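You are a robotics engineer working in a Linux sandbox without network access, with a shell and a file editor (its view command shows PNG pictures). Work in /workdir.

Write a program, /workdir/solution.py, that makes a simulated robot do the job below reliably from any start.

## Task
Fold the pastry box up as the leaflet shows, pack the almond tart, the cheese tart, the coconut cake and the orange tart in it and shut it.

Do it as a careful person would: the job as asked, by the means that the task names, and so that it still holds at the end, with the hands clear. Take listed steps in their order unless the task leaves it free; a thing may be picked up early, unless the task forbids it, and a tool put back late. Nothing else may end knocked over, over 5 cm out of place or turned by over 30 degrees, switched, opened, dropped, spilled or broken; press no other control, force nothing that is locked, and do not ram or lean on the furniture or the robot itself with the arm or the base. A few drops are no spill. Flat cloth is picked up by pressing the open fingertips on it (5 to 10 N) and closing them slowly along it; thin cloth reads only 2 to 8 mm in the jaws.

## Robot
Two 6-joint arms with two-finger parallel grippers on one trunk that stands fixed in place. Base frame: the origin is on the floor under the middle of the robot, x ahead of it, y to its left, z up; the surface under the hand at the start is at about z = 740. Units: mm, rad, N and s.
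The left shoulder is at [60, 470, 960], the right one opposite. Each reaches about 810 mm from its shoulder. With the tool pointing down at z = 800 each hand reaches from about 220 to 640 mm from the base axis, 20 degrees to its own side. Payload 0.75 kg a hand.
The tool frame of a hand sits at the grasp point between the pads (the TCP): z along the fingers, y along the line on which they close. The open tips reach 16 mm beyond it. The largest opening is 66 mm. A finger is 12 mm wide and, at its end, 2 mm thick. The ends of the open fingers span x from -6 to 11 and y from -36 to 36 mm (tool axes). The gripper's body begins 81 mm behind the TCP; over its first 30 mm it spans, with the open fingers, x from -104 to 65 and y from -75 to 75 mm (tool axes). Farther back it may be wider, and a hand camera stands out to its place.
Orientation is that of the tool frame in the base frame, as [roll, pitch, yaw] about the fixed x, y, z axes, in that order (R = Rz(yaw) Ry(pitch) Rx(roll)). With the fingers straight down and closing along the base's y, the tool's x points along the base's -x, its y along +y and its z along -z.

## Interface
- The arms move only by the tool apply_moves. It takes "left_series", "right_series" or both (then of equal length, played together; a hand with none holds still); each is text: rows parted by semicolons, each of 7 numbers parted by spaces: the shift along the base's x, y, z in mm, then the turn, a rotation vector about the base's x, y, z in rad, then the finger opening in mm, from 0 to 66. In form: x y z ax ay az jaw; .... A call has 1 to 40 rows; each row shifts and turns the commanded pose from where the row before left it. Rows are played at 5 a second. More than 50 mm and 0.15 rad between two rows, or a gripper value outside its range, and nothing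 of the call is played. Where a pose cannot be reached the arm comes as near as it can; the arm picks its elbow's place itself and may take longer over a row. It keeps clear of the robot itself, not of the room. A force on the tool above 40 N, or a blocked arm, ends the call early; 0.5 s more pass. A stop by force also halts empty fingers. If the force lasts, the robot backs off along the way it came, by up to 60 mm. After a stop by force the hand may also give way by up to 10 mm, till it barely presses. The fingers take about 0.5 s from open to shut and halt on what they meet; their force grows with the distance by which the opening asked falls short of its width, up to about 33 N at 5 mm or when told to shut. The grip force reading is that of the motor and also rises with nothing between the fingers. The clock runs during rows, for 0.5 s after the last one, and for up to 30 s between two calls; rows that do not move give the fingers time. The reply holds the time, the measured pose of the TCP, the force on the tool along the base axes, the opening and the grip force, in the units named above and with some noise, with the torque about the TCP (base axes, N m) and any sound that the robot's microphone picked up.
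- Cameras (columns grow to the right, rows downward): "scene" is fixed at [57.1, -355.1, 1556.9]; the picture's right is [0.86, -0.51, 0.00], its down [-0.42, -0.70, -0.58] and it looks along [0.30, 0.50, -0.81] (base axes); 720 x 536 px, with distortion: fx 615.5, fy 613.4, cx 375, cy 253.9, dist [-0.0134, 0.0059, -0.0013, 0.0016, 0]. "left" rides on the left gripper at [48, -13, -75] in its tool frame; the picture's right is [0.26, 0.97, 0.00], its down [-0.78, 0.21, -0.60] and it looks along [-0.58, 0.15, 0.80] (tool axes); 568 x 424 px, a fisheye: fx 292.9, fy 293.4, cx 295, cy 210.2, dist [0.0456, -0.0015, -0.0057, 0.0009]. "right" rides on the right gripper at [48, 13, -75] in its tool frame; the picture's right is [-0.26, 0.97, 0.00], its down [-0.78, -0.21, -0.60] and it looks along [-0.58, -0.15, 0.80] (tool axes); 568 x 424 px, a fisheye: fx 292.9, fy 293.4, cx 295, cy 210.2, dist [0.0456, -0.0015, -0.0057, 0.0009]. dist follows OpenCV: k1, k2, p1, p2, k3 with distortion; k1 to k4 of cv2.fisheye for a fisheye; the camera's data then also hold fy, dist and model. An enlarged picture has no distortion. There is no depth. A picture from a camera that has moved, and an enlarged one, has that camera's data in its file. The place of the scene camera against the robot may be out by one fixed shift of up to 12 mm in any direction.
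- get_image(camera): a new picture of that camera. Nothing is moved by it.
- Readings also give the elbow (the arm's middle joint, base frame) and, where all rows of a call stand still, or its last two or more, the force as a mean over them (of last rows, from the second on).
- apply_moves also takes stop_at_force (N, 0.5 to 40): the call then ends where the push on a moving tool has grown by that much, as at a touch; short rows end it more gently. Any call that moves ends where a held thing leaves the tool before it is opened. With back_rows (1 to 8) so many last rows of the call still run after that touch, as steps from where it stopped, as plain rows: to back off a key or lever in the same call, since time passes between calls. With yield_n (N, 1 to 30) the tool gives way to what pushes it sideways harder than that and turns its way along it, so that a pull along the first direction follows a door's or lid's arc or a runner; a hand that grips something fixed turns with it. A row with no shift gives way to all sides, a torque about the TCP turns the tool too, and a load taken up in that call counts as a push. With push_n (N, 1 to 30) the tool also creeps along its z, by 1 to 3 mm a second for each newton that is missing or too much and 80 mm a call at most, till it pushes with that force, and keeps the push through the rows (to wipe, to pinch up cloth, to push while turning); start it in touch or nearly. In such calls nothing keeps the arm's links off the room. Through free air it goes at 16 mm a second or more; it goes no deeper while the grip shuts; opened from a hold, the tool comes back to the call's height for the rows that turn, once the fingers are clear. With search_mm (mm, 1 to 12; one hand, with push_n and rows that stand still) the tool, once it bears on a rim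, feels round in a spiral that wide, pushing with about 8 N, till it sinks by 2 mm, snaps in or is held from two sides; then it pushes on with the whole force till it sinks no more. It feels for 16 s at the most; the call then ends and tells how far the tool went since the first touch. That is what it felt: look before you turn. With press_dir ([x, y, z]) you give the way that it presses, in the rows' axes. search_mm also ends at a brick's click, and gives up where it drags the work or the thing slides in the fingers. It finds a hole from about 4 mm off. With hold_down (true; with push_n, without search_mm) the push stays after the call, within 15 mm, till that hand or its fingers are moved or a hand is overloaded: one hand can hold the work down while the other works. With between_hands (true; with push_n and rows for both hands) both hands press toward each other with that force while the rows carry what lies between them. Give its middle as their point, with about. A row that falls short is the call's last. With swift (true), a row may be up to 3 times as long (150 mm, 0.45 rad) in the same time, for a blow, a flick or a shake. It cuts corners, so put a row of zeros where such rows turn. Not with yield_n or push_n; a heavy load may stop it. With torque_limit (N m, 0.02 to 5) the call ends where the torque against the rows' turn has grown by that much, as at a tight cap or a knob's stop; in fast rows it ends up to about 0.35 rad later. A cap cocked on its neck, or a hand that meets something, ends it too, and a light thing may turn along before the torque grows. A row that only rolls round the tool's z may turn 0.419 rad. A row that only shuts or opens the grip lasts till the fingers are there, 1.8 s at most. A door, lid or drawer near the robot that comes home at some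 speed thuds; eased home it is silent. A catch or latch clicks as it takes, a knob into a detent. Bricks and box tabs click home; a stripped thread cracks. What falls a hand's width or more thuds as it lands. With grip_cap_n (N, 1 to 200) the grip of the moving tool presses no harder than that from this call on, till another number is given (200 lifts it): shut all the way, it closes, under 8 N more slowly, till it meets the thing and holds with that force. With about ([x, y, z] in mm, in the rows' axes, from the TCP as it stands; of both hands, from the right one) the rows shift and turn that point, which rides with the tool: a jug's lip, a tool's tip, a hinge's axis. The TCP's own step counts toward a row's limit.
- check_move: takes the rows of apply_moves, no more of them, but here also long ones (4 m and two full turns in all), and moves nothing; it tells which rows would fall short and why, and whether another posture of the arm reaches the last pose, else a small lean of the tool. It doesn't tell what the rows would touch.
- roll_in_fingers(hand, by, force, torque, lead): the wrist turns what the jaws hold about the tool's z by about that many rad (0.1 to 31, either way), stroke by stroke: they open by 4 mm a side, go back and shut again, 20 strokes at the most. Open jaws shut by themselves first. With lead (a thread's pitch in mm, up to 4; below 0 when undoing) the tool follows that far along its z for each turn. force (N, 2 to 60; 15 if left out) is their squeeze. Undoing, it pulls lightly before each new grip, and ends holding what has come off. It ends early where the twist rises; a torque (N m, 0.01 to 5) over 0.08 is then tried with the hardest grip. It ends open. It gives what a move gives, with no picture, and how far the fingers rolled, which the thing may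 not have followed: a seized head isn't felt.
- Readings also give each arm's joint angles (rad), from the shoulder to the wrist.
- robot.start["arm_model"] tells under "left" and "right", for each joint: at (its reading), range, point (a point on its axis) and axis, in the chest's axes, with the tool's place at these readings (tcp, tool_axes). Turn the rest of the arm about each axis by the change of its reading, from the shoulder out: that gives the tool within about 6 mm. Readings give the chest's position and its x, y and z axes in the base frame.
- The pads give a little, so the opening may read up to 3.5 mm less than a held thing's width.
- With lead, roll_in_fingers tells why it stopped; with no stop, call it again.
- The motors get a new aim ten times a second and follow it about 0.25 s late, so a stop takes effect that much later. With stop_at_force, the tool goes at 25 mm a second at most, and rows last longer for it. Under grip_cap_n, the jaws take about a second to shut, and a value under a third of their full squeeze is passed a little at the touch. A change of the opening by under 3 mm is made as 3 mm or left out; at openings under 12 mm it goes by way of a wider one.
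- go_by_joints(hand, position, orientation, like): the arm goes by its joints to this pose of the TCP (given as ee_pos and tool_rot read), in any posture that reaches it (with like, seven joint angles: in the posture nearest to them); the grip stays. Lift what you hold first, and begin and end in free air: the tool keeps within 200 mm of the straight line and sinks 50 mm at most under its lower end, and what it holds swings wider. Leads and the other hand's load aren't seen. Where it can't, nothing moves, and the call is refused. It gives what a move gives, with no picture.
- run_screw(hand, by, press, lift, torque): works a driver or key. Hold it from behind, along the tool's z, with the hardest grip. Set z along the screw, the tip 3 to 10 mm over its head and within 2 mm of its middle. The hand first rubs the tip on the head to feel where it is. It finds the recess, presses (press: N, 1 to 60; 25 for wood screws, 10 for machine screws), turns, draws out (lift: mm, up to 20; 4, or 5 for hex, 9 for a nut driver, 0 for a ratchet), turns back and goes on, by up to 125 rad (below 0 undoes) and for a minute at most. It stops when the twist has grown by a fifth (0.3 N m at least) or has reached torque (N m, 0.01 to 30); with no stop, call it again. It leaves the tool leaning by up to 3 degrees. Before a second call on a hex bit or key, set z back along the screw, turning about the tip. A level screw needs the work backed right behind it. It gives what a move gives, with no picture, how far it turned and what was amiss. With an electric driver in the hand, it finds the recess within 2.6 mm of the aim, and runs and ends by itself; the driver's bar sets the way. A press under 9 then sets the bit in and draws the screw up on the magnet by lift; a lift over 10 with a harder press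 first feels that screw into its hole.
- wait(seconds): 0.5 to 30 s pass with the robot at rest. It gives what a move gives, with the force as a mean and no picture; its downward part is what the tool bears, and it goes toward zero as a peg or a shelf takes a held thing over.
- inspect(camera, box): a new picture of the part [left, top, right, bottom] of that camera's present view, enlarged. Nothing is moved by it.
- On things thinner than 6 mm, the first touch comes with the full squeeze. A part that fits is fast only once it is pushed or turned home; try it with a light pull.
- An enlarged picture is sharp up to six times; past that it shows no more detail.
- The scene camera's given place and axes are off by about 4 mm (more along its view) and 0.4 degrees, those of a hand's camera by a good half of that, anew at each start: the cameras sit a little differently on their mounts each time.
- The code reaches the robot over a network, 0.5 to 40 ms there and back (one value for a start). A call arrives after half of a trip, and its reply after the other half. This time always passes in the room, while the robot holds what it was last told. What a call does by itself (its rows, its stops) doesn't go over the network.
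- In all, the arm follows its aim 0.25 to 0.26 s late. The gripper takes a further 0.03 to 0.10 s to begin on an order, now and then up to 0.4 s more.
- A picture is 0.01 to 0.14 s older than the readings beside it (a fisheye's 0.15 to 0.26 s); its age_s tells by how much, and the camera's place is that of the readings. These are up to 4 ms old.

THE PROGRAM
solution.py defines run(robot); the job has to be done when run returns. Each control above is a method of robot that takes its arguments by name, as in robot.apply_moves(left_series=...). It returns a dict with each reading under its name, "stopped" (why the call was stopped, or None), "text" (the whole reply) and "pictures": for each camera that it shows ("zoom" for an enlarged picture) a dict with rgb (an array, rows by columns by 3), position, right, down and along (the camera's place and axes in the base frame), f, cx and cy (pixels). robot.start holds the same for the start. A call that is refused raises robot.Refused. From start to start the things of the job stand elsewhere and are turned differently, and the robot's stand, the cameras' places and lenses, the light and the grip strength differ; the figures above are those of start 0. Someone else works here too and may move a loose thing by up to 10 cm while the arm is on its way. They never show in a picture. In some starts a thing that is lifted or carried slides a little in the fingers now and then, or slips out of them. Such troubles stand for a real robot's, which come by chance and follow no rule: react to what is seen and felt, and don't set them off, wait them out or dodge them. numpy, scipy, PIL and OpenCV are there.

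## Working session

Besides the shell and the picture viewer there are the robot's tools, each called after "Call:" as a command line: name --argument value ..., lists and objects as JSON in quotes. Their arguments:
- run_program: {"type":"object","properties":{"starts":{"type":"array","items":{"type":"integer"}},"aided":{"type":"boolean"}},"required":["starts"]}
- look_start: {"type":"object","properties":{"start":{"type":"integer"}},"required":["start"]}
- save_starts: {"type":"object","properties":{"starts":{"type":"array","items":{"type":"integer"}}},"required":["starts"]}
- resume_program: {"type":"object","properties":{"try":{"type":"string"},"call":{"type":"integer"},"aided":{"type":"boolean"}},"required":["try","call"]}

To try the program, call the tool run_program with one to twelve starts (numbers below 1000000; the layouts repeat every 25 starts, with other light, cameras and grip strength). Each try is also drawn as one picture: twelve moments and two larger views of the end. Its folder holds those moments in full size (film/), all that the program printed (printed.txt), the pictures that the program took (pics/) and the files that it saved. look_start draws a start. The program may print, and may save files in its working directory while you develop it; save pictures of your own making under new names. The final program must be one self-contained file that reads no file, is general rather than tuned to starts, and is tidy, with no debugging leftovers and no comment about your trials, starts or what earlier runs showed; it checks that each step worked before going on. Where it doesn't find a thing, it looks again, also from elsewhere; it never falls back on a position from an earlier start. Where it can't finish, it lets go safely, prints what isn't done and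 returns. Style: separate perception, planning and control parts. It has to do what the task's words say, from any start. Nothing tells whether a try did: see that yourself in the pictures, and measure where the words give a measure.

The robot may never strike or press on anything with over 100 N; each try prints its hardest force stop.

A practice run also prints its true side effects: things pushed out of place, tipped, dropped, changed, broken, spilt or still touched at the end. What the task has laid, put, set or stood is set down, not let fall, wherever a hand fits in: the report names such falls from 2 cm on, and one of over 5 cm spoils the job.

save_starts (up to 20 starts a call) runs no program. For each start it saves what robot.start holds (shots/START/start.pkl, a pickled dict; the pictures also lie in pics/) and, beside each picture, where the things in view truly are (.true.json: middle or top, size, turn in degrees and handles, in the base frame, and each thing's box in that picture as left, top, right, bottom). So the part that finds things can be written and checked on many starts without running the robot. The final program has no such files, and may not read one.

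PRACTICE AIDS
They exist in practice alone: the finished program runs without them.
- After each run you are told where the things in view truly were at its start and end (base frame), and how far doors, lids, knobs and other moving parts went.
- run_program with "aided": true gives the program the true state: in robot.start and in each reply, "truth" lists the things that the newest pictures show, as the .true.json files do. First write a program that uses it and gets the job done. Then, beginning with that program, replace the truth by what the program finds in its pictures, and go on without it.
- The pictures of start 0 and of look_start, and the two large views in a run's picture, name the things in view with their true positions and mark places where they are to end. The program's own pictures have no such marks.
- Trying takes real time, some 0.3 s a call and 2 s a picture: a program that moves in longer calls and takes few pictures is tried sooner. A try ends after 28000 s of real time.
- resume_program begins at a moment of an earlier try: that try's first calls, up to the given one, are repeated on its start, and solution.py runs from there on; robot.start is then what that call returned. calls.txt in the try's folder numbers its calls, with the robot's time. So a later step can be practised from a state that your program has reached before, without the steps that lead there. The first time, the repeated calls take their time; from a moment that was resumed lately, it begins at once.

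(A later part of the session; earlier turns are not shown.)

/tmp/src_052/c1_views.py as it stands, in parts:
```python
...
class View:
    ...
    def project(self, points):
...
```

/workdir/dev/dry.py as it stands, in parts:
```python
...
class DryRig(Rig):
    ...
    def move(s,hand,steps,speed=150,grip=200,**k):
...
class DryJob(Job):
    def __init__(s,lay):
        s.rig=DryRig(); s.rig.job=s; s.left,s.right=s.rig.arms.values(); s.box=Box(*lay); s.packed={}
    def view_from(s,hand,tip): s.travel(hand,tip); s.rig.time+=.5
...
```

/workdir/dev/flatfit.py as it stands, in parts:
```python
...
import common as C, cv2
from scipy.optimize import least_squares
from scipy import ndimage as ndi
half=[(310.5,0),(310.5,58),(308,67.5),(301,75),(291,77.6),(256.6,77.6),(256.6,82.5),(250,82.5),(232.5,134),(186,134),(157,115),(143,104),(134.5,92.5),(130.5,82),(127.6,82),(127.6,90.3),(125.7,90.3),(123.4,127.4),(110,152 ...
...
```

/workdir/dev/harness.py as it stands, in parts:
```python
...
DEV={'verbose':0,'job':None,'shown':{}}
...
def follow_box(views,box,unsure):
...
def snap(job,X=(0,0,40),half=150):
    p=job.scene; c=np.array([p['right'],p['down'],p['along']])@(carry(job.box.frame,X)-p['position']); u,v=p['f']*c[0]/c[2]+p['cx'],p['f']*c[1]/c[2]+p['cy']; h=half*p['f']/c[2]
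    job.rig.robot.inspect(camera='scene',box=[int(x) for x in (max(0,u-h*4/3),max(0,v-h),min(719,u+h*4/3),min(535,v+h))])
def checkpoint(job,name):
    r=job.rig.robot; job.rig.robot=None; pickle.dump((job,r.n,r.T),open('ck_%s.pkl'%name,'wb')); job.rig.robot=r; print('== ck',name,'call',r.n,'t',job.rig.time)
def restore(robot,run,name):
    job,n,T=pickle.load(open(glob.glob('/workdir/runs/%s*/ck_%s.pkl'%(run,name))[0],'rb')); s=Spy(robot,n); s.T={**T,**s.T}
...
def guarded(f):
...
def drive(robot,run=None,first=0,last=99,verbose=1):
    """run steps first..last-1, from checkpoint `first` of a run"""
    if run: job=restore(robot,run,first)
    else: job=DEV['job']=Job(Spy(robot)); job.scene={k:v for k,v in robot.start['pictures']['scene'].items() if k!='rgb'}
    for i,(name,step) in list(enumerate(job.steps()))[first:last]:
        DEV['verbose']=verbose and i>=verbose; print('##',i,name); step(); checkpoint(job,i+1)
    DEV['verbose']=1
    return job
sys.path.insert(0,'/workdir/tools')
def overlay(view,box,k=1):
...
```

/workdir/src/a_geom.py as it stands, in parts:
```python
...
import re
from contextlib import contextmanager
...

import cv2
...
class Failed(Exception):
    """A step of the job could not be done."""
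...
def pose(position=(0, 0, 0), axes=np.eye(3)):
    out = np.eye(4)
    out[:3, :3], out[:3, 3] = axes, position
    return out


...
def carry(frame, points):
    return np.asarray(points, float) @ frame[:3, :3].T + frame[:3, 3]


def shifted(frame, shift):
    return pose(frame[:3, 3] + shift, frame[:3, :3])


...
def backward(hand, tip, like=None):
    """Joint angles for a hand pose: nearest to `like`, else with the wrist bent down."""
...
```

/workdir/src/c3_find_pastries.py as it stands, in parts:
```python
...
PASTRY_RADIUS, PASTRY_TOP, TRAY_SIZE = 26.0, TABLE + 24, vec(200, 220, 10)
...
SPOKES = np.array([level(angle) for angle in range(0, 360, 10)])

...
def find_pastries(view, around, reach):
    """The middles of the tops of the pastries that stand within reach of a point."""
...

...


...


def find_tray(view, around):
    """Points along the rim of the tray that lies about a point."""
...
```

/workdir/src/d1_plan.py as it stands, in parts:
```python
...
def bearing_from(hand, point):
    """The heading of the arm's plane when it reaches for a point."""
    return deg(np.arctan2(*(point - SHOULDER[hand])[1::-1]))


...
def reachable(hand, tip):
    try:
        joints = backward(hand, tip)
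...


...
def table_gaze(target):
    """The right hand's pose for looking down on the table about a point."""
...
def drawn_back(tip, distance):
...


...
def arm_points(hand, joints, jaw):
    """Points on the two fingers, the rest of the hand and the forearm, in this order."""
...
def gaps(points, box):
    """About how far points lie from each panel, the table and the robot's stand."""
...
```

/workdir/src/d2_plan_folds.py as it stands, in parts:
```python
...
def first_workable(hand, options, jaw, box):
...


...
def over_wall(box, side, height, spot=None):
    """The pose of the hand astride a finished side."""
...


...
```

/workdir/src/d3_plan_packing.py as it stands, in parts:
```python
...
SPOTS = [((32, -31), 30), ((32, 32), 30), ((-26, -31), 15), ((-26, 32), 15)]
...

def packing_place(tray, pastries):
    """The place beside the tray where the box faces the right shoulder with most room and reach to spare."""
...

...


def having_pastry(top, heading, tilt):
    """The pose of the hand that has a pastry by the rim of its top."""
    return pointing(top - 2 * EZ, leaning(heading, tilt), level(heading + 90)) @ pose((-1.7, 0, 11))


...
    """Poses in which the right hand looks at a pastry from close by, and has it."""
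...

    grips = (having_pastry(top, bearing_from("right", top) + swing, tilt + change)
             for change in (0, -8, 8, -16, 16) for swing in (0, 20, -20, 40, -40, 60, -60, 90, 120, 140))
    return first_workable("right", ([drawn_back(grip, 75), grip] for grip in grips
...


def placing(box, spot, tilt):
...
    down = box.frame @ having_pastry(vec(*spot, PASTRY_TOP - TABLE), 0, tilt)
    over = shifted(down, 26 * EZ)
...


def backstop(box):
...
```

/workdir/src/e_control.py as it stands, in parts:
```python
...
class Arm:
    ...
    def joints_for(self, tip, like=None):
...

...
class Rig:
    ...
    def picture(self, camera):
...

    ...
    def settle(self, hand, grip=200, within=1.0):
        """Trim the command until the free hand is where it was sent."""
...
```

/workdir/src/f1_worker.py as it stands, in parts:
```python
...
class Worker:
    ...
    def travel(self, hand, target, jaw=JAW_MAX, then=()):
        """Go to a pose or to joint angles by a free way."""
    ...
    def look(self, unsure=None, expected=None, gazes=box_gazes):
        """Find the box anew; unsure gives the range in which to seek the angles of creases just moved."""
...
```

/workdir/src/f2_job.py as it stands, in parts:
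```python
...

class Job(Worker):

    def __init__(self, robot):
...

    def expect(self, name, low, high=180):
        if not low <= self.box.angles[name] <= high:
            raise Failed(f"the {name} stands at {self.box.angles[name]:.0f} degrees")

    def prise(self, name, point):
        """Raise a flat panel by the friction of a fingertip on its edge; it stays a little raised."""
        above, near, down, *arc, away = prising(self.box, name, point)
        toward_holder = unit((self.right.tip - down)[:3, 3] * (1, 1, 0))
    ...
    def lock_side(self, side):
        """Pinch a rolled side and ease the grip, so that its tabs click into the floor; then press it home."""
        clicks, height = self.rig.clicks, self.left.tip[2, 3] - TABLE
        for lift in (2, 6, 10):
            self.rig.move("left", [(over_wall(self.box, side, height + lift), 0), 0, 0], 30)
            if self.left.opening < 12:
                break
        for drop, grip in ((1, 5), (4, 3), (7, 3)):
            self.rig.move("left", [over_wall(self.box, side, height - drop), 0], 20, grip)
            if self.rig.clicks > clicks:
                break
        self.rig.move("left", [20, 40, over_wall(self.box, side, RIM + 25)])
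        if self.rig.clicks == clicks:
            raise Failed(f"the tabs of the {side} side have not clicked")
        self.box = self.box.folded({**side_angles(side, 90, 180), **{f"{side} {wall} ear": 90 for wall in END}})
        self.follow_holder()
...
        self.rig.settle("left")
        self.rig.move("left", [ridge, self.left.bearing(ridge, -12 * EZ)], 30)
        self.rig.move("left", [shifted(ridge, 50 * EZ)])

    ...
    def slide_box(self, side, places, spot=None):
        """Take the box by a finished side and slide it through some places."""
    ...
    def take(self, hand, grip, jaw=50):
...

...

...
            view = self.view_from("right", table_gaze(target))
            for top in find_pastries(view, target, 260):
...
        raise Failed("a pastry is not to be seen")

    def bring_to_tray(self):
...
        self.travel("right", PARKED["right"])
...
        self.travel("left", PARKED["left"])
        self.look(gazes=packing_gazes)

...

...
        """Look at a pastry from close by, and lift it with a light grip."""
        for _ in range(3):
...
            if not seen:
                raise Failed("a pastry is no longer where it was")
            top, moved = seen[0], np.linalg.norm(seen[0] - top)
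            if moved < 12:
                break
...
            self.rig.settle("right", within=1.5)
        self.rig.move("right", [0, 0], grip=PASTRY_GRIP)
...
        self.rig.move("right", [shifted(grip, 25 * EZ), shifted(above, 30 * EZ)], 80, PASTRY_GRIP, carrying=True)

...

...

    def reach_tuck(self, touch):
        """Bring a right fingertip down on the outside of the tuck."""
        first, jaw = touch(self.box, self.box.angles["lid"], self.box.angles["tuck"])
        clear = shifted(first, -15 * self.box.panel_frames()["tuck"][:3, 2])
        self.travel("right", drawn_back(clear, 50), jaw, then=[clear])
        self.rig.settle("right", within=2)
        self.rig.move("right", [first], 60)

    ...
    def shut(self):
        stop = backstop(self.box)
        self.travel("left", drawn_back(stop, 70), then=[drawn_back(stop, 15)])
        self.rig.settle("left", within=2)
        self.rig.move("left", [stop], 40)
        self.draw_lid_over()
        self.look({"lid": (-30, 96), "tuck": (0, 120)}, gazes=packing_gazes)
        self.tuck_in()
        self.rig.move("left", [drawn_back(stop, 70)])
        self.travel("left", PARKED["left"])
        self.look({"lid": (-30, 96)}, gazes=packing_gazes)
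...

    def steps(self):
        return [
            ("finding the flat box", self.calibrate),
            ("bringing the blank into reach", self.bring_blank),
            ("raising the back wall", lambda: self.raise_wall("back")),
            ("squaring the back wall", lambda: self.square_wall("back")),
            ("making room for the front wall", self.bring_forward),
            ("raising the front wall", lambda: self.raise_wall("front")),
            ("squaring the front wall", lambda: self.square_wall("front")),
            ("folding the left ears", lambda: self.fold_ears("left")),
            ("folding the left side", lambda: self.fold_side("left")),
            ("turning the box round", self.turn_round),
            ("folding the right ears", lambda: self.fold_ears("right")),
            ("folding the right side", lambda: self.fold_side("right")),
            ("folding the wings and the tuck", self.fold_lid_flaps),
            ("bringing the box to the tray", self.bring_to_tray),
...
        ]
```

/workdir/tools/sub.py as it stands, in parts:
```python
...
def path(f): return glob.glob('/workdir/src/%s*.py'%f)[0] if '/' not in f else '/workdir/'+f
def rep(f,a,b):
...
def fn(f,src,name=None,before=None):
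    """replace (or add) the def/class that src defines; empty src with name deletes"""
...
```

View /tmp/m1.png

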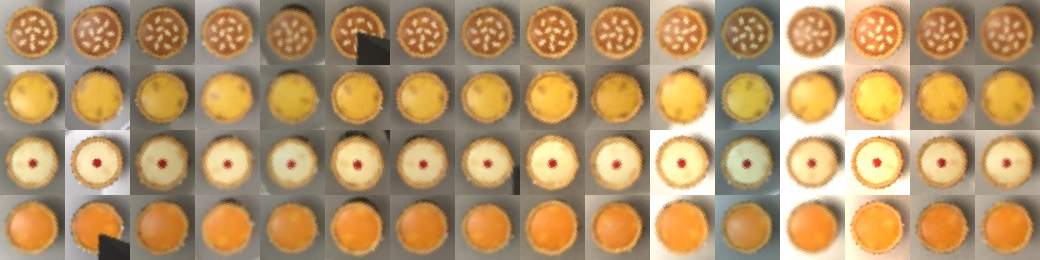

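```bash
cd /workdir; cat > /tmp/e.py <<'EOF'
import sys; sys.path.insert(0,'/workdir/tools')
from sub import *
rep('c3','''SPOKES = np''','''# The pastries in the order of packing, with the logarithm of red, green and blue of each one's filling, less their mean.
PASTRIES = {"almond tart": (-0.17, -0.23, 0.0), "cheese tart": (0.06, 0.11, -0.15),
            "coconut cake": (0.07, 0.26, 0.6), "orange tart": (0.05, -0.14, -0.44)}
SPOKES = np''')
fn('c3','''
def filling_colour(view, top):
    cells = view.cells(view.project(top + SPOKES[:, None] * vec(5, 10, 15)[:, None]))
    return np.log(np.median(view.rgb[cells], (0, 1)) + 10)
''',before='find_tray')
fn('c3','''
def tell_apart(names, colours):
    """For each of these pastries, the index of the colour that is most like its own."""
    known = np.array([PASTRIES[name] for name in names])
    return min(itertools.permutations(range(len(colours)), len(names)),
               key=lambda order: np.var(np.take(colours, order, 0) - known, 0).sum())
''',before='find_tray')
rep('d3','SLIDING_SPOT = (36, 0)','SLIDING_SPOT = (34, 0)')
fn('d3','''
def spot_for(top, others, taken):
    """The free spot for a pastry: those that stand farthest are taken with most lean, and so go to the back."""
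    farther = sum(np.linalg.norm(other - SHOULDER["right"]) > np.linalg.norm(top - SHOULDER["right"]) for other in others)
    return [(spot, tilt) for spot, tilt in SPOTS if spot not in taken][farther]
''',before='having_pastry')
fn('d3','''
def picking(box, top, tilt, others):
    """Poses in which the right hand looks at a pastry from close by, and has it."""
    def has_room(grip):
        fingers = arm_points("right", backward("right", grip), JAW_MAX)[:2 * len(FINGER)]
        low = fingers[fingers[:, 2] < PASTRY_TOP + 6, :2]
        return gaps(fingers, box).min() > 0 and all(
            np.linalg.norm(low - other[:2], axis=1).min() > PASTRY_RADIUS + 3 for other in others)

    grips = (having_pastry(top, bearing_from("right", top) + swing, tilt + change)
             for change in (0, -8, 8, -16, 16) for swing in (0, 20, -20, 40, -40, 60, -60, 90, 120, 140))
    return first_workable("right", ([drawn_back(grip, 75), grip] for grip in grips
                                    if reachable("right", grip) and has_room(grip)), JAW_MAX, box)
''')
fn('d3','''
def placing(box, spot, tilt):
    """Poses in which the right hand sees the box past a pastry, and has that above the box, just over its spot, and on it."""
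    down = box.frame @ having_pastry(vec(*spot, PASTRY_TOP - TABLE), 0, tilt)
    over = shifted(down, 26 * EZ)
    return shifted(drawn_back(over, 102), -70 * box.frame[:3, 0]), drawn_back(over, 62), over, down
''')
fn('f2','''
    def survey(self):
        """Where each pastry stands that is not yet packed."""
        names = [name for name in PASTRIES if name not in self.packed]
        packed = [carry(self.box.frame, (*spot, PASTRY_TOP - TABLE)) for spot in self.packed.values()]
        tops, colours = [], []
        for target in (*TRAY_TARGETS, self.box.place[:2]):
            view = self.view_from("right", table_gaze(target))
            for top in find_pastries(view, target, 260):
                if all(np.linalg.norm(top - other) > 35 for other in tops + packed):
                    tops.append(top)
                    colours.append(filling_colour(view, top))
            if len(tops) >= len(names):
                return {name: tops[index] for name, index in zip(names, tell_apart(names, colours))}
        raise Failed("a pastry is not to be seen")
''')
fn('f2','''
    def bring_to_tray(self):
        tops = list(self.survey().values())
        middle = np.mean(tops, 0)
        place = packing_place(find_tray(self.view_from("right", table_gaze(middle)), middle), tops)
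        self.travel("right", PARKED["right"])
        self.slide_box("right", [(335, 205, place[2]), place], SLIDING_SPOT)
        self.travel("left", PARKED["left"])
        self.look(gazes=packing_gazes)
''')
fn('f2','''
    def pick_up(self, top, tilt, others):
        """Look at a pastry from close by, and lift it with a light grip."""
        for _ in range(3):
            seen = find_pastries(self.view_from("right", picking(self.box, top, tilt, others)[0]), top, 30)
            if not seen:
                raise Failed("a pastry is no longer where it was")
            top, moved = seen[0], np.linalg.norm(seen[0] - top)
            if moved < 12:
                break
        above, grip = picking(self.box, top, tilt, others)
        for tip, speed in ((drawn_back(grip, 22), 100), (grip, 50)):
            self.rig.move("right", [tip], speed)
            self.rig.settle("right", within=1.5)
        self.rig.move("right", [0, 0], grip=PASTRY_GRIP)
        self.expect_pastry()
        self.rig.move("right", [shifted(grip, 25 * EZ), shifted(above, 30 * EZ)], 80, PASTRY_GRIP, carrying=True)
''')
fn('f2','''
    def expect_pastry(self):
        if not 36 < self.right.opening < 58:
            raise Failed("the fingers do not have the pastry")
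''',before='pick_up')
fn('f2','''
    def put_in(self, spot, tilt):
        """Set the pastry that the hand has down on its spot in the box."""
        self.rig.move("right", [self.right.joints_for(placing(self.box, spot, tilt)[0])], 150, PASTRY_GRIP, carrying=True)
        box, agreed = follow_box([self.calibration.place(self.rig.picture("right"))], self.box, {})
        if agreed > 0.45:
            self.box = self.box.at(*box.place)
        self.expect_pastry()
        watch, above, over, down = placing(self.box, spot, tilt)
        self.rig.move("right", [above, over], 100, PASTRY_GRIP, carrying=True)
        self.rig.settle("right", PASTRY_GRIP, 1.5)
        self.rig.move("right", [down], 50, PASTRY_GRIP, carrying=True)
        self.rig.move("right", [self.right.opening + 7], grip=PASTRY_GRIP)
        self.rig.move("right", [over, above], 100)
''',before='reach_tuck')
fn('f2','''
    def pack(self, name):
        others = self.survey()
        top = others.pop(name)
        spot, tilt = spot_for(top, others.values(), self.packed.values())
        self.pick_up(top, tilt, others.values())
        self.put_in(spot, tilt)
        if not find_pastries(self.calibration.place(self.rig.picture("right")), carry(self.box.frame, (*spot, 0)), 12):
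            raise Failed(f"the {name} is not on its spot")
        self.packed[name] = spot
''',before='reach_tuck')
rep('f2','''class Job(Worker):
''','''class Job(Worker):

    def __init__(self, robot):
        super().__init__(robot)
        self.packed = {}
''')
rep('f2','''self.bring_to_tray),
''','''self.bring_to_tray),
            *((f"packing the {name}", partial(self.pack, name)) for name in PASTRIES),
            ("shutting the box", self.shut),
''')
rep('a_','from contextlib import contextmanager\n','from contextlib import contextmanager\nfrom functools import partial\n')
rep('a_','from scipy.optimize import least_squares\n','')
rep('f2','''            snap(self, (0, 0, 80), 150)\n''','')
rep('f2','''        checkpoint(self, "a")\n''','')
rep('f2','''        ridge = over_wall(self.box, side, RIM) @ pose((0, -2, 0))
        self.rig.move("left", [(shifted(ridge, 10 * EZ), 0)])''','''        ridge = over_wall(self.box, side, RIM) @ pose((0, -1, 0))
        self.rig.move("left", [5, shifted(ridge, 10 * EZ)])''')
rep('f2','''        self.look({"lid": (-30, 96)}, gazes=packing_gazes)
        self.rig.move("left", [drawn_back(stop, 70)])''','''        self.rig.move("left", [drawn_back(stop, 70)])
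        self.travel("left", PARKED["left"])
        self.look({"lid": (-30, 96)}, gazes=packing_gazes)
        self.expect("lid", 86)''')
rep('dev/dry.py','s.box=Box(*lay)','s.box=Box(*lay); s.packed={}')
rep('dev/harness.py',"job.rig.robot=s; DEV['job']=job; return job","job.rig.robot=s; DEV['job']=job; job.__dict__.setdefault('packed',{}); return job")
EOF
tools/py /tmp/e.py; grep -n least_squares src/*.py; cat > solution.py <<'EOF'
import sys; sys.path.insert(0,'/workdir/dev')
from harness import *
@guarded
def run(robot):
    job=drive(robot)
EOF
```

```text
(no output)
```

Call:
run_program --starts '[0,2,7,20]' --aided true

```text
start 0: the program ran to its end; ended at 637 s after 325 calls; force stops 0; side effects: pastry box front is still touched; picture: runs/067_start0/film.png
truly, at the start (base frame, mm): pastry box middle [307.0, 180.0, 741.0], turned -90.0 degrees; almond tart middle [473.0, -130.0, 755.0], turned -84.0 degrees; pastry box inside top [311.0, 180.0, 743.0], turned -90.0 degrees; cheese tart middle [383.0, -140.0, 755.0], turned -44.0 degrees; coconut cake middle [484.0, -229.0, 755.0], turned -4.0 degrees; orange tart middle [395.0, -239.0, 755.0], turned 36.0 degrees; pastry box back wall middle [404.0, 181.0, 741.0], turned to -0.0 degrees (shut 90.0, open 0.0); pastry box right back ear middle [404.0, 61.0, 741.0], turned to 0.0 degrees (shut 90.0, open 0.0); pastry box lid middle [500.0, 181.0, 741.0], turned to 0.0 degrees (shut 90.0, open 0.0); pastry box right outer wall middle [308.0, 56.0, 741.0], turned to 0.0 degrees (shut 90.0, open 0.0); pastry box left back ear middle [402.0, 300.0, 741.0], turned to 0.0 degrees (shut 90.0, open 0.0); pastry box right lid wing middle [502.0, 77.0, 741.0], turned to 0.0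 degrees (shut 90.0, open 0.0); pastry box right wall top middle [308.0, 22.0, 741.0], turned to 0.0 degrees (shut 90.0, open 0.0); pastry box left outer wall middle [306.0, 304.0, 741.0], turned to 0.0 degrees (shut 90.0, open 0.0); pastry box left lid wing middle [501.0, 286.0, 741.0], turned to 0.0 degrees (shut 90.0, open 0.0); pastry box front wall middle [210.0, 180.0, 741.0], turned to 0.0 degrees (shut 90.0, open 0.0)
truly, at the end (base frame, mm): pastry box middle [368.0, 198.0, 742.0], turned 76.0 degrees; almond tart middle [473.0, -130.0, 755.0], turned -84.0 degrees; pastry box inside top [364.0, 199.0, 743.0], turned 76.0 degrees; cheese tart middle [383.0, -140.0, 755.0], turned -44.0 degrees; coconut cake middle [484.0, -229.0, 755.0], turned -4.0 degrees; orange tart middle [395.0, -239.0, 755.0], turned 36.0 degrees; pastry box right wall top middle [389.0, 285.0, 803.0], turned to 77.0 degrees (shut 90.0, open 0.0); pastry box front wall middle [431.0, 182.0, 772.0], turned to 91.3 degrees (shut 90.0, open 0.0); pastry box left inner wall middle [347.0, 114.0, 774.0], turned to 99.3 degrees (shut 90.0, open 0.0); pastry box left wall top middle [346.0, 110.0, 803.0], turned to 79.9 degrees (shut 90.0, open 0.0); pastry box right inner wall middle [388.0, 282.0, 774.0], turned to 102.1 degrees (shut 90.0, open 0.0); pastry box right outer wall middle [390.0, 289.0, 772.0], turned to 89.7 degrees (shut 90.0, open 0.0); pastry box left outer wall middle [345.0, 107.0, 772.0], turned to 89.6 degrees (shut 90.0, open 0.0); pastry box right lid wing middle [325.0, 316.0, 869.0], turned to 0.3 degrees (shut 90.0, open 0.0); pastry box right back ear middle [353.0, 294.0, 772.0], turned to 89.6 degrees (shut 90.0, open 0.0); pastry box lid middle [300.0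, 214.0, 867.0], turned to 0.3 degrees (shut 90.0, open 0.0)
truly, parts that move: pastry box back wall turns from 90 (shut) to 0 (open) degrees: -0 at the start, -0 to 151.1 on the way, 88.9 at the end; pastry box right back ear turns from 90 (shut) to 0 (open) degrees: 0 at the start, -40.5 to 142 on the way, 89.6 at the end; pastry box lid turns from 90 (shut) to 0 (open) degrees: 0 at the start, -0.3 to 1.4 on the way, 0.3 at the end; pastry box right outer wall turns from 90 (shut) to 0 (open) degrees: 0 at the start, -3 to 90.4 on the way, 89.7 at the end; pastry box left back ear turns from 90 (shut) to 0 (open) degrees: 0 at the start, -41.3 to 147.9 on the way, 89.6 at the end; pastry box right lid wing turns from 90 (shut) to 0 (open) degrees: 0 at the start, 0 to 0.3 on the way, 0.3 at the end; pastry box right wall top turns from 90 (shut) to 0 (open) degrees: 0 at the start, -0.3 to 99.1 on the way, 77 at the end; pastry box left outer wall turns from 90 (shut) to 0 (open) degrees: 0 at the start, 0 to 90.4 on the way, 89.6 at the end

start 2: the program ran to its end; ended at 93 s after 64 calls; force stops 0; side effects: pastry box right roll is still touched; pastry box right inner is still touched; picture: runs/067_start2/film.png
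truly, at the start (base frame, mm): pastry box middle [382.0, 119.0, 741.0], turned -63.0 degrees; almond tart middle [345.0, -190.0, 755.0], turned 0.0 degrees; pastry box inside top [386.0, 121.0, 743.0], turned -63.0 degrees; cheese tart middle [345.0, -280.0, 755.0], turned 40.0 degrees; coconut cake middle [445.0, -190.0, 755.0], turned 80.0 degrees; orange tart middle [445.0, -280.0, 755.0], turned 120.0 degrees; small baking tray middle [395.0, -235.0, 745.0], turned -90.0 degrees; pastry box front wall middle [296.0, 76.0, 741.0], turned to 0.0 degrees (shut 90.0, open 0.0); pastry box left front ear middle [243.0, 184.0, 741.0], turned to -0.0 degrees (shut 90.0, open 0.0); pastry box right front ear middle [350.0, -31.0, 741.0], turned to -0.0 degrees (shut 90.0, open 0.0); pastry box right inner wall middle [468.0, -52.0, 741.0], turned to 0.0 degrees (shut 90.0, open 0.0); pastry box left outer wall middle [327.0, 230.0, 741.0], turned to 0.0 degrees (shut 90.0, open 0.0); pastry box right wall top middle [453.0, -22.0, 741.0], turned to 0.0 degrees (shut 90.0, open 0.0); pastry box right outer wall middle [438.0, 8.0, 741.0], turned to 0.0 degrees (shut 90.0, open 0.0); pastry box left wall top middle [311.0, 260.0, 741.0], turned to 0.0 degrees (shut 90.0, open 0.0); red staff t-shirt middle [438.0, -487.0, 784.0], its own corners (two of the hem, then the upper outer ends) [[429.0, -393.0, 744.0], [457.0, -497.0, 742.0], [308.0, -406.0, 752.0], [497.0, -417.0, 741.0]], the middle of its top edge [405.0, -598.0, 745.0], 12% lying open
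truly, at the end (base frame, mm): pastry box middle [404.0, 117.0, 742.0], turned -70.0 degrees; almond tart middle [345.0, -190.0, 755.0], turned 0.0 degrees; pastry box inside top [407.0, 118.0, 743.0], turned -70.0 degrees; cheese tart middle [345.0, -280.0, 755.0], turned 40.0 degrees; coconut cake middle [445.0, -190.0, 755.0], turned 80.0 degrees; orange tart middle [445.0, -280.0, 755.0], turned 120.0 degrees; pastry box right inner wall middle [469.0, -63.0, 741.0], turned to 0.2 degrees (shut 90.0, open 0.0); pastry box right wall top middle [458.0, -31.0, 741.0], turned to -0.2 degrees (shut 90.0, open 0.0); pastry box left back ear middle [453.0, 261.0, 750.0], turned to 16.7 degrees (shut 90.0, open 0.0); pastry box right outer wall middle [446.0, 1.0, 741.0], turned to -0.0 degrees (shut 90.0, open 0.0); pastry box left outer wall middle [361.0, 234.0, 742.0], turned to 0.0 degrees (shut 90.0, open 0.0); pastry box left wall top middle [350.0, 265.0, 742.0], turned to -0.0 degrees (shut 90.0, open 0.0); pastry box left inner wall middle [338.0, 297.0, 742.0], turned to 0.0 degrees (shut 90.0, open 0.0); pastry box right front ear middle [355.0, -28.0, 742.0], turned to -0.0 degrees (shut 90.0, open 0.0); pastry box right back ear middle [534.0, 37.0, 742.0], turned to 0.0 degrees (shut 90.0, open 0.0); pastry box left lid wing middle [550.0, 282.0, 742.0], turned to 0.0 degrees (shut 90.0, open 0.0)
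truly, parts that move: pastry box front wall turns from 90 (shut) to 0 (open) degrees: 0 at the start, 0 to 0 on the way, 0 at the end; pastry box left front ear turns from 90 (shut) to 0 (open) degrees: -0 at the start, -0 to -0 on the way, 0 at the end; pastry box right front ear turns from 90 (shut) to 0 (open) degrees: -0 at the start, -0 to -0 on the way, -0 at the end; pastry box right inner wall turns from 90 (shut) to 0 (open) degrees: 0 at the start, 0 to 0.3 on the way, 0.2 at the end; pastry box left outer wall turns from 90 (shut) to 0 (open) degrees: 0 at the start, 0 to 0 on the way, 0 at the end; pastry box right wall top turns from 90 (shut) to 0 (open) degrees: 0 at the start, -0.3 to 0 on the way, -0.2 at the end; pastry box right outer wall turns from 90 (shut) to 0 (open) degrees: 0 at the start, 0 to 0 on the way, -0 at the end; pastry box left wall top turns from 90 (shut) to 0 (open) degrees: 0 at the start, 0 to 0 on the way, -0 at the end

start 7: the program ran to its end; ended at 217 s after 121 calls; force stops 0; side effects: none; picture: runs/067_start7/film.png
truly, at the start (base frame, mm): pastry box middle [371.0, 314.0, 741.0], turned -122.0 degrees; almond tart middle [505.0, -91.0, 755.0], turned -150.0 degrees; pastry box inside top [374.0, 312.0, 743.0], turned -122.0 degrees; cheese tart middle [460.0, -13.0, 755.0], turned -110.0 degrees; coconut cake middle [418.0, -141.0, 755.0], turned -70.0 degrees; orange tart middle [373.0, -63.0, 755.0], turned -30.0 degrees; pastry box right outer wall middle [306.0, 209.0, 741.0], turned to 0.0 degrees (shut 90.0, open 0.0); pastry box back wall middle [454.0, 263.0, 741.0], turned to -0.0 degrees (shut 90.0, open 0.0); pastry box right back ear middle [390.0, 162.0, 741.0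], turned to 0.0 degrees (shut 90.0, open 0.0); pastry box right wall top middle [288.0, 180.0, 741.0], turned to 0.0 degrees (shut 90.0, open 0.0); pastry box right inner wall middle [271.0, 151.0, 741.0], turned to 0.0 degrees (shut 90.0, open 0.0); pastry box front wall middle [288.0, 365.0, 741.0], turned to 0.0 degrees (shut 90.0, open 0.0); pastry box right front ear middle [227.0, 262.0, 741.0], turned to -0.0 degrees (shut 90.0, open 0.0); pastry box right lid wing middle [482.0, 123.0, 741.0], turned to 0.0 degrees (shut 90.0, open 0.0); pastry box lid middle [535.0, 214.0, 741.0], turned to 0.0 degrees (shut 90.0, open 0.0); pastry box left outer wall middle [436.0, 420.0, 741.0], turned to 0.0 degrees (shut 90.0, open 0.0)
truly, at the end (base frame, mm): pastry box middle [309.0, 293.0, 741.0], turned -92.0 degrees; almond tart middle [505.0, -91.0, 755.0], turned -150.0 degrees; pastry box inside top [313.0, 293.0, 743.0], turned -92.0 degrees; cheese tart middle [460.0, -13.0, 755.0], turned -110.0 degrees; coconut cake middle [418.0, -141.0, 755.0], turned -70.0 degrees; orange tart middle [373.0, -63.0, 755.0], turned -30.0 degrees; pastry box left lid wing middle [374.0, 396.0, 869.0], turned to 1.2 degrees (shut 90.0, open 0.0); pastry box tuck flap middle [367.0, 291.0, 959.0], turned to -0.0 degrees (shut 90.0, open 0.0); pastry box left front ear middle [217.0, 416.0, 742.0], turned to 0.8 degrees (shut 90.0, open 0.0); pastry box lid middle [371.0, 291.0, 867.0], turned to 0.7 degrees (shut 90.0, open 0.0); pastry box left outer wall middle [313.0, 417.0, 742.0], turned to 0.0 degrees (shut 90.0, open 0.0); pastry box front wall middle [212.0, 296.0, 742.0], turned to 1.1 degrees (shut 90.0, open 0.0); pastry box left wall top middle [314.0, 451.0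, 742.0], turned to 0.6 degrees (shut 90.0, open 0.0); pastry box left inner wall middle [315.0, 484.0, 742.0], turned to 0.0 degrees (shut 90.0, open 0.0); pastry box left back ear middle [387.0, 409.0, 771.0], turned to -16.5 degrees (shut 90.0, open 0.0); pastry box back wall middle [374.0, 291.0, 772.0], turned to 91.8 degrees (shut 90.0, open 0.0)
truly, parts that move: pastry box right outer wall turns from 90 (shut) to 0 (open) degrees: 0 at the start, 0 to 0.4 on the way, 0 at the end; pastry box back wall turns from 90 (shut) to 0 (open) degrees: -0 at the start, -0 to 153.3 on the way, 91.8 at the end; pastry box right back ear turns from 90 (shut) to 0 (open) degrees: 0 at the start, -48.7 to 0.3 on the way, -24.3 at the end; pastry box right wall top turns from 90 (shut) to 0 (open) degrees: 0 at the start, -0.4 to 0 on the way, -0.1 at the end; pastry box right inner wall turns from 90 (shut) to 0 (open) degrees: 0 at the start, 0 to 0.4 on the way, 0.1 at the end; pastry box front wall turns from 90 (shut) to 0 (open) degrees: 0 at the start, 0 to 1.1 on the way, 1.1 at the end; pastry box right front ear turns from 90 (shut) to 0 (open) degrees: -0 at the start, -0 to 1 on the way, 1 at the end; pastry box right lid wing turns from 90 (shut) to 0 (open) degrees: 0 at the start, 0 to 0.2 on the way, 0.2 at the end

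start 20: the program ran to its end; ended at 859 s after 433 calls; force stops 0; side effects: pastry almond is still touched; picture: runs/067_start20/film.png
truly, at the start (base frame, mm): pastry box middle [355.0, 163.0, 741.0], turned -75.0 degrees; almond tart middle [404.0, -305.0, 755.0], turned 157.0 degrees; pastry box inside top [359.0, 164.0, 743.0], turned -75.0 degrees; cheese tart middle [439.0, -222.0, 755.0], turned -163.0 degrees; coconut cake middle [312.0, -267.0, 755.0], turned -123.0 degrees; orange tart middle [347.0, -184.0, 755.0], turned -83.0 degrees; small baking tray middle [375.0, -245.0, 745.0], turned 67.0 degrees; pastry box right outer wall middle [387.0, 43.0, 741.0], turned to 0.0 degrees (shut 90.0, open 0.0); pastry box right front ear middle [293.0, 23.0, 741.0], turned to -0.0 degrees (shut 90.0, open 0.0); pastry box right wall top middle [395.0, 11.0, 741.0], turned to 0.0 degrees (shut 90.0, open 0.0); pastry box front wall middle [262.0, 139.0, 741.0], turned to 0.0 degrees (shut 90.0, open 0.0); pastry box right inner wall middle [404.0, -22.0, 741.0], turned to 0.0 degrees (shut 90.0, open 0.0); pastry box right back ear middle [478.0, 72.0, 741.0], turned to 0.0 degrees (shut 90.0, open 0.0); pastry box back wall middle [449.0, 188.0, 741.0], turned to -0.0 degrees (shut 90.0, open 0.0); red staff t-shirt middle [388.0, -487.0, 784.0], its own corners (two of the hem, then the upper outer ends) [[379.0, -393.0, 744.0], [407.0, -497.0, 742.0], [258.0, -406.0, 752.0], [447.0, -417.0, 741.0]], the middle of its top edge [355.0, -598.0, 745.0], 12% lying open; pastry box left outer wall middle [324.0, 283.0, 741.0], turned to 0.0 degrees (shut 90.0, open 0.0)
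truly, at the end (base frame, mm): pastry box middle [334.0, 76.0, 741.0], turned -1.0 degrees; almond tart middle [363.0, 32.0, 839.0], turned -178.0 degrees; pastry box inside top [334.0, 80.0, 743.0], turned -1.0 degrees; cheese tart middle [439.0, -222.0, 755.0], turned -163.0 degrees; coconut cake middle [312.0, -267.0, 755.0], turned -123.0 degrees; orange tart middle [347.0, -184.0, 755.0], turned -83.0 degrees; pastry box right wall top middle [424.0, 74.0, 803.0], turned to 86.3 degrees (shut 90.0, open 0.0); pastry box front wall middle [333.0, 10.0, 772.0], turned to 90.6 degrees (shut 90.0, open 0.0); pastry box right inner wall middle [420.0, 75.0, 773.0], turned to 93.0 degrees (shut 90.0, open 0.0); pastry box right outer wall middle [428.0, 74.0, 772.0], turned to 89.6 degrees (shut 90.0, open 0.0); pastry box right lid wing middle [417.0, 137.0, 873.0], turned to 92.2 degrees (shut 90.0, open 0.0); pastry box lid middle [336.0, 161.0, 865.0], turned to -14.6 degrees (shut 90.0, open 0.0); pastry box left wall top middle [244.0, 78.0, 803.0], turned to 85.7 degrees (shut 90.0, open 0.0); pastry box back wall middle [335.0, 143.0, 772.0], turned to 89.3 degrees (shut 90.0, open 0.0); pastry box left inner wall middle [248.0, 78.0, 773.0], turned to 93.6 degrees (shut 90.0, open 0.0); pastry box left outer wall middle [241.0, 78.0, 772.0], turned to 89.6 degrees (shut 90.0, open 0.0)
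truly, parts that move: pastry box right outer wall turns from 90 (shut) to 0 (open) degrees: 0 at the start, -4.1 to 90.4 on the way, 89.6 at the end; pastry box right front ear turns from 90 (shut) to 0 (open) degrees: -0 at the start, -28.9 to 150.9 on the way, 89.6 at the end; pastry box right wall top turns from 90 (shut) to 0 (open) degrees: 0 at the start, -0.2 to 98.9 on the way, 86.3 at the end; pastry box front wall turns from 90 (shut) to 0 (open) degrees: 0 at the start, 0 to 148.5 on the way, 90.6 at the end; pastry box right inner wall turns from 90 (shut) to 0 (open) degrees: 0 at the start, 0 to 108.1 on the way, 93 at the end; pastry box right back ear turns from 90 (shut) to 0 (open) degrees: 0 at the start, -43.8 to 141.4 on the way, 89.6 at the end; pastry box back wall turns from 90 (shut) to 0 (open) degrees: -0 at the start, -0.1 to 151.9 on the way, 89.3 at the end; pastry box left outer wall turns from 90 (shut) to 0 (open) degrees: 0 at the start, 0 to 90.4 on the way, 89.6 at the end
```

```bash
cd /workdir; cat > tools/brief.sh <<'EOF'
#!/bin/bash
# usage: brief.sh RUNNUMBER [taillines]
for R in /workdir/runs/$1*; do echo "=== $(basename $R) $(grep '^##' $R/printed.txt | tail -1)"; grep -E 'NOTE|TROUBLE' $R/printed.txt | grep -v 'held thing left.*\[\]' | cut -c1-150; grep -v '^ *$' $R/printed.txt | tail -${2:-4} | cut -c1-200; done
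EOF
chmod +x tools/brief.sh; tools/brief.sh 067
```

```text
=== 067_start0 ## 11 folding the right side
  call 241 NOTE None ['heard: click, click']
    self.lock_side(side)
  File "/workdir/src/f2_job.py", line 195, in lock_side
    raise Failed(f"the tabs of the {side} side have not clicked")
harness.Failed: the tabs of the right side have not clicked
=== 067_start2 ## 1 bringing the blank into reach
    self.pinch()
  File "/workdir/src/f1_worker.py", line 78, in pinch
    raise Failed("the fingers have missed the card")
harness.Failed: the fingers have missed the card
=== 067_start20 ## 14 packing the almond tart
  call 243 NOTE None ['heard: click, click']
  call 324 NOTE None ['heard: click, click']
    DEV['verbose']=verbose and i>=verbose; print('##',i,name); step(); checkpoint(job,i+1)
  File "/workdir/src/f2_job.py", line 337, in pack
    raise Failed(f"the {name} is not on its spot")
harness.Failed: the almond tart is not on its spot
=== 067_start7 ## 3 squaring the back wall
    self.expect(wall, 83)
  File "/workdir/src/f2_job.py", line 17, in expect
    raise Failed(f"the {name} stands at {self.box.angles[name]:.0f} degrees")
harness.Failed: the back stands at 80 degrees
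```

```bash
cd /workdir; p(){ grep -v '^ *$' runs/067_start$1/printed.txt | cut -c1-190 | grep -v 'File\|^    [a-zA-Z]'; }; p 2 | tail -12; echo; p 7 | tail -6; echo; p 20 | tail -22; echo; p 0 | sed -n '/## 8/,/## 9/p' | tail -22;  p 0 | sed -n '/## 11/,$p'
```

```text
## 1 bringing the blank into reach
  49 r [0 -190 6] e[23 7 36] F24 j66.0 box=(383,120,742,27,0)
  51 l [93 125 6] e[1 -1 1] F9 j66.0 
  52 l [91 118 7] e[14 17 -3] F21 j66.0 
  53 l [89 84 64] e[14 5 6] F5 j66.0 B=2.4 LB=62.4
  54 l [91 140 62] e[-1 0 1] F13 j66.0 LB=27.6
  60 LOOK 0.97 [389.6 122.1  26.6] [384. 119.  26.] LB=28 0.3s
  62 l [114 120 20] e[16 15 -3] F17 j56.4 box=(393,119,742,23,0) B=-0.0 LB=4.5
  63 l [125 127 20] e[27 22 -3] F20 j4.6 box=(403,117,742,20,0) LB=18.4
  64 l [99 104 22] e[0 -1 -0] F7 j0.0 LB=16.7
Traceback (most recent call last):
harness.Failed: the fingers have missed the card

  111 l [90 67 47] e[3 -1 1] F14 j0.0 B=92.0
  112 l [126 269 50] e[0 1 -3] F18 j0.0 
  121 LOOK 0.79 [307.7 289.3  -2.8] [309. 293.  -2.] B=80(92) lid=15(1) LB=-1(-16) RB=-28(-24) 0.4s
Traceback (most recent call last):
harness.Failed: the back stands at 80 degrees

  407 LOOK 0.81 [324.5  75.9  89.1] [334.  76.  89.] F=90 B=92(89) lid=-18(-15) tuck=87(57) LF=90 RF=90 LB=90 RB=90 Lo=90 Lt=90(86) Li=90(94) Ro=90 Rt=90(86) Ri=90(93) Lw=88 Rw=93 0.4s
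== ck 14 call 407 t 826.3
## 14 packing the almond tart
  414 r [-381 -78 34] e[-2 -1 1] F9 j64.4 
  415 r [-378 -79 34] e[1 -3 1] F7 j64.4 
  416 r [-377 -81 34] e[2 -4 1] F4 j64.4 
  417 r [-377 -79 33] e[2 -3 0] F3 j64.4 
  418 r [-374 -77 11] e[-0 2 -0] F7 j64.4 
  419 r [-372 -77 12] e[2 2 -0] F11 j64.4 
  420 r [-373 -78 11] e[1 1 -1] F9 j64.4 
  421 r [-374 -78 11] e[-0 1 -1] F6 j64.4 
  422 r [-374 -80 11] e[-0 -1 -1] F6 j45.2 
  423 r [-396 -73 113] e[-4 -2 -1] F9 j41.7 
  424 r [-122 -32 133] e[-4 -1 -3] F15 j41.3 
  426 LOOK 0.63 [326.   75.7  88.6] [334.  76.  89.] F=91 B=93(89) lid=-17(-15) tuck=87(57) LF=90 RF=90 LB=90 RB=90 Lo=90 Lt=90(86) Li=90(94) Ro=90 Rt=90(86) Ri=90(93) Lw=88 Rw=95(92) 0.2s
  427 r [-26 -33 36] e[-4 -2 -1] F18 j41.3 
  428 r [-22 -32 37] e[-1 -1 -1] F20 j41.3 
  429 r [-21 -31 13] e[0 0 1] F5 j41.7 
  430 r [-23 -31 12] e[-1 -0 1] F11 j48.8 
  431 r [-37 -30 97] e[0 1 -1] F23 j48.8 
Traceback (most recent call last):
harness.Failed: the almond tart is not on its spot

  230 l [-38 142 52] e[-1 -16 3] F11 j2.5 Lo=14.1 Lt=62.3 Li=37.2
  231 l [-40 135 70] e[-3 -1 2] F12 j2.0 Lo=32.9 Lt=52.0 Li=25.8
  232 l [-38 116 87] e[-1 -1 1] F12 j1.7 Lo=55.9 Lt=38.5 Li=18.4
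  233 l [-46 168 111] e[-2 0 2] F9 j30.0 F=88.2 Lo=23.8 Lt=34.1 Li=16.0
  235 l [-25 122 66] e[-0 -0 3] F12 j65.5 Lo=56.6 Lt=52.1 Li=22.6
  236 l [-22 79 58] e[3 2 5] F10 j56.0 Lo=85.0 Lt=55.5 Li=26.0
  237 l [-24 73 45] e[1 -0 4] F2 j47.3 LF=90.0 LB=90.0 Lo=90.4 Lt=79.3 Li=31.9
  238 l [-24 82 21] e[1 0 5] F9 j25.8 B=86.3 RF=-11.9 Lt=99.0 Li=59.5
  239 l [-27 91 26] e[-2 1 2] F12 j8.4 box=(370,270,744,-10,2) F=90.2 Lt=70.7 Li=109.4
  240 l [-26 91 24] e[-1 1 4] F5 j9.0 box=(370,270,742,-10,0) F=88.7 Lt=73.7 Li=106.5
  call 241 NOTE None ['heard: click, click']
  241 l [-26 91 22] e[-1 1 5] F10 j9.2 B=87.5 RF=-13.2 Lt=79.8 Li=100.5
  242 l [-27 89 92] e[-2 -1 3] F8 j40.3 
  243 l [-27 89 78] e[-2 0 4] F6 j4.5 
  244 l [-27 89 74] e[-2 -0 0] F6 j4.5 
  245 l [-24 88 74] e[1 -1 -0] F4 j4.5 
  246 l [-24 88 74] e[1 -1 0] F2 j4.5 
  247 l [-24 87 66] e[12 -4 10] F20 j4.5 
  248 l [-24 87 111] e[1 -2 -3] F7 j4.5 
  257 LOOK 0.80 [371.4 272.4 -11.5] [374. 275. -12.] F=92(89) B=86(88) lid=-4(1) LF=90 RF=-17 LB=90 RB=-18 Lo=90 Lt=90(80) Li=90(100) 0.4s
== ck 9 call 257 t 489.9
## 9 turning the box round
## 11 folding the right side
  299 r [-65 41 40] e[2 3 -6] F22 j2.0 box=(368,206,742,165,0)
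  300 r [-65 44 38] e[-0 -24 48] F28 j2.0 box=(367,203,742,165,0)
  302 r [-56 40 63] e[3 2 -2] F29 j1.7 box=(366,207,758,166,8)
  303 l [-20 -180 30] e[2 -3 2] F13 j65.8 Ro=1.5
  304 r [-66 44 38] e[-2 -24 48] F22 j2.0 box=(369,202,742,165,0) Ro=7.5 Rt=4.0 Ri=3.5
  305 l [-20 -171 60] e[2 -1 1] F13 j65.8 Ro=16.5 Rt=8.4 Ri=7.5
  306 l [-19 -169 62] e[3 0 2] F7 j3.4 Ro=31.5
  307 l [-19 -169 62] e[3 0 2] F9 j2.0 Rt=10.0 Ri=9.8
  308 l [-21 -164 67] e[-0 -24 4] F15 j2.0 box=(369,200,742,165,0) Ro=34.9
  309 l [-20 -146 78] e[-2 -27 9] F15 j2.2 Ro=39.0 Rt=31.0
  310 l [-16 -126 71] e[-3 -21 7] F14 j2.5 box=(368,198,741,166,0) Ro=33.3 Rt=73.3 Ri=5.4
  311 l [-22 -142 60] e[4 25 0] F11 j2.8 box=(370,199,742,165,0) Ro=20.0 Rt=67.1 Ri=15.4
  312 l [-25 -141 53] e[3 28 1] F10 j2.8 box=(372,200,742,164,0) Ro=14.8 Rt=63.3 Ri=35.7
  313 l [-21 -133 70] e[1 3 3] F15 j2.0 Ro=31.9 Rt=54.4 Ri=24.1
  314 l [-20 -113 88] e[2 3 2] F12 j1.7 box=(370,199,742,165,0) Ro=55.3 Rt=39.6 Ri=17.7
  315 l [-21 -165 113] e[1 2 3] F8 j30.0 Ro=23.3 Rt=35.3 Ri=14.6
  317 l [-8 -125 65] e[-0 -3 2] F14 j65.8 RB=86.2 Ro=49.3 Rt=56.4 Ri=21.8
  318 l [-11 -79 57] e[-3 -2 4] F12 j55.4 RB=89.0 Ro=81.7 Rt=58.1 Ri=23.9
  319 l [-10 -70 46] e[-2 3 6] F4 j48.4 Ro=90.4 Rt=76.4 Ri=28.4
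  320 l [-9 -80 21] e[-1 1 4] F8 j25.8 Rt=99.1 Ri=58.4
  321 l [-6 -88 24] e[2 2 2] F16 j8.4 box=(368,198,742,166,0) Rt=73.4 Ri=106.8
  322 l [-6 -88 24] e[2 2 4] F11 j8.4 
  323 l [-6 -88 24] e[2 2 7] F17 j8.4 
  324 l [-6 -88 23] e[2 2 10] F25 j8.4 Rt=76.2 Ri=104.0
  325 l [-7 -88 94] e[1 2 5] F8 j39.5 Ri=102.1
Traceback (most recent call last):
harness.Failed: the tabs of the right side have not clicked
```

```bash
cd /workdir; ls runs/*/look_*.pkl | wc -l; du -sh runs; df -h . | tail -1; head -c 600 runs/067_start0/calls.txt; cat tools/showlook.py; grep -h LOOK runs/067_start{0,20}/printed.txt | sed -E 's/ [A-Za-z]+=-?[0-9]+( |$)/ /g; s/ [A-Za-z]+=-?[0-9]+( |$)/ /g; s/ [LR][ti]=90\([0-9]+\)//g' | cut -c1-150; tools/py tools/showlook.py 067_start7 121
```

```text
74
735M	runs
/dev/vda        252G  2.3G   79G   3% /
1 1.1 s wait
2 1.1 s get_image
3 4.0 s go_by_joints
4 5.2 s go_by_joints
5 10.1 s apply_moves
6 11.1 s wait
7 11.1 s get_image
8 13.1 s apply_moves
9 14.1 s wait
10 14.1 s get_image
11 17.9 s apply_moves
12 18.9 s wait
13 18.9 s get_image
14 20.3 s apply_moves
15 21.3 s wait
16 21.3 s get_image
17 22.7 s apply_moves
18 23.8 s wait
19 23.8 s get_image
20 25.2 s apply_moves
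21 26.2 s wait
22 26.2 s get_image
23 29.2 s apply_moves
24 31.6 s apply_moves
25 32.6 s wait
26 32.6 s get_image
27 35.2 s apply_moves
28 36.2 s wait
29 36.2 s get_image
30 38.0 s apply_moves
31 39.0 s wait
32 39.0 s get_imafrom harness import *
f=glob.glob('/workdir/runs/%s*/look_%s.pkl'%(sys.argv[1],sys.argv[2]))[0]
vs,box,unsure,b,T=loadlook(f)
ims=[overlay(v,b) for v in vs]
if len(ims)%2: ims.append(ims[0]*0)
cv2.imwrite('/tmp/m1.png',np.vstack([np.hstack(ims[i:i+2]) for i in range(0,len(ims),2)]))
  60 LOOK 0.92 [304.9 177.    0. ] [309. 178.   0.] 0.3s
  75 LOOK 0.90 [307.8 288.7  -2.5] [309. 292.  -3.] 0.3s
  94 LOOK 0.85 [308.3 290.7  -2.8] [311. 292.  -3.] LB=0(4) 0.4s
  121 LOOK 0.85 [307.4 288.3  -2.9] [310. 290.  -3.] B=86(90) lid=6(0) LB=-2(-9) 0.4s
  131 LOOK 0.83 [373.1 287.4 -16.3] [375. 289. -17.] LB=-2(-4) 0.3s
  144 LOOK 0.82 [372.2 285.3 -16.2] [374. 287. -17.] lid=-3(-0) LF=30(28) LB=-2(-4) 0.3s
  161 LOOK 0.81 [366.6 271.9 -10.8] [369. 274. -11.] F=76(73) lid=-2(-0) LB=-2(-4) 0.4s
  188 LOOK 0.85 [369.4 271.5 -11.3] [372. 273. -12.] F=94(91) RF=-20(-22) LB=-2(-4) 0.4s
  212 LOOK 0.86 [370.1 270.9 -11.4] [372. 273. -12.] F=94(91) B=82(80) lid=-3(-0) RF=-20(-22) 0.4s
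  257 LOOK 0.80 [371.4 272.4 -11.5] [374. 275. -12.] F=92(89) B=86(88) lid=-4(1) RB=-18 0.4s
  270 LOOK 0.68 [362.5 203.  164.4] [365. 205. 164.] F=87(89) lid=-6(1) RB=-18 0.3s
  296 LOOK 0.68 [365.  203.1 165.3] [367. 206. 165.] B=87(89) lid=-6(0) RB=84 0.4s
  60 LOOK 0.83 [346.3 160.6  15.3] [355. 161.  15.] 0.3s
  75 LOOK 0.92 [307.5 287.   -2.2] [317. 287.  -2.] 0.2s
  94 LOOK 0.83 [304.7 287.6  -2.8] [315. 288.  -3.] B=70(72) lid=3(-0) LB=1(3) RB=-2(0) 0.4s
  121 LOOK 0.80 [303.2 285.6  -2.8] [314. 286.  -3.] B=88(91) lid=4(1) RB=-24(-21) 0.4s
  131 LOOK 0.86 [363.6 295.4 -21.2] [373. 296. -21.] LB=-15(-13) 0.4s
  144 LOOK 0.86 [361.4 292.6 -21. ] [371. 292. -21.] LF=30(27) LB=-16(-13) 0.3s
  165 LOOK 0.84 [359.  272.4 -12.2] [369. 272. -12.] F=79(76) RF=2(0) LB=-17(-13) 0.4s
  188 LOOK 0.86 [361.3 270.1 -13.4] [372. 270. -13.] F=91(89) LF=0(-3) RF=-10(-14) LB=-17(-13) RB=-23(-21) 0.4s
  212 LOOK 0.86 [359.9 270.  -13. ] [370. 270. -13.] F=92(89) B=83(82) lid=-3(0) RF=-11(-14) RB=-24(-21) 0.4s
  261 LOOK 0.82 [360.  274.1 -13.6] [371. 275. -14.] F=92(89) RF=-8(-10) RB=-23(-21) 0.4s
  272 LOOK 0.84 [352.  200.1 163.2] [360. 200. 163.] LF=90 Lo=90 0.3s
  298 LOOK 0.80 [353.2 200.2 163.9] [362. 201. 163.] LF=90 RF=60(90) RB=82(84) 0.4s
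  337 LOOK 0.81 [355.5 201.7 163.9] [364. 203. 164.] lid=2(0) RB=90 0.3s
  388 LOOK 0.71 [356.5 205.4 164.5] [365. 206. 165.] tuck=85(57) RB=90 0.6s
  407 LOOK 0.81 [324.5  75.9  89.1] [334.  76.  89.] B=92(89) lid=-18(-15) tuck=87(57) RB=90 0.4s
  426 LOOK 0.63 [326.   75.7  88.6] [334.  76.  89.] B=93(89) lid=-17(-15) tuck=87(57) RB=90 Rw=95(92) 0.2s
```

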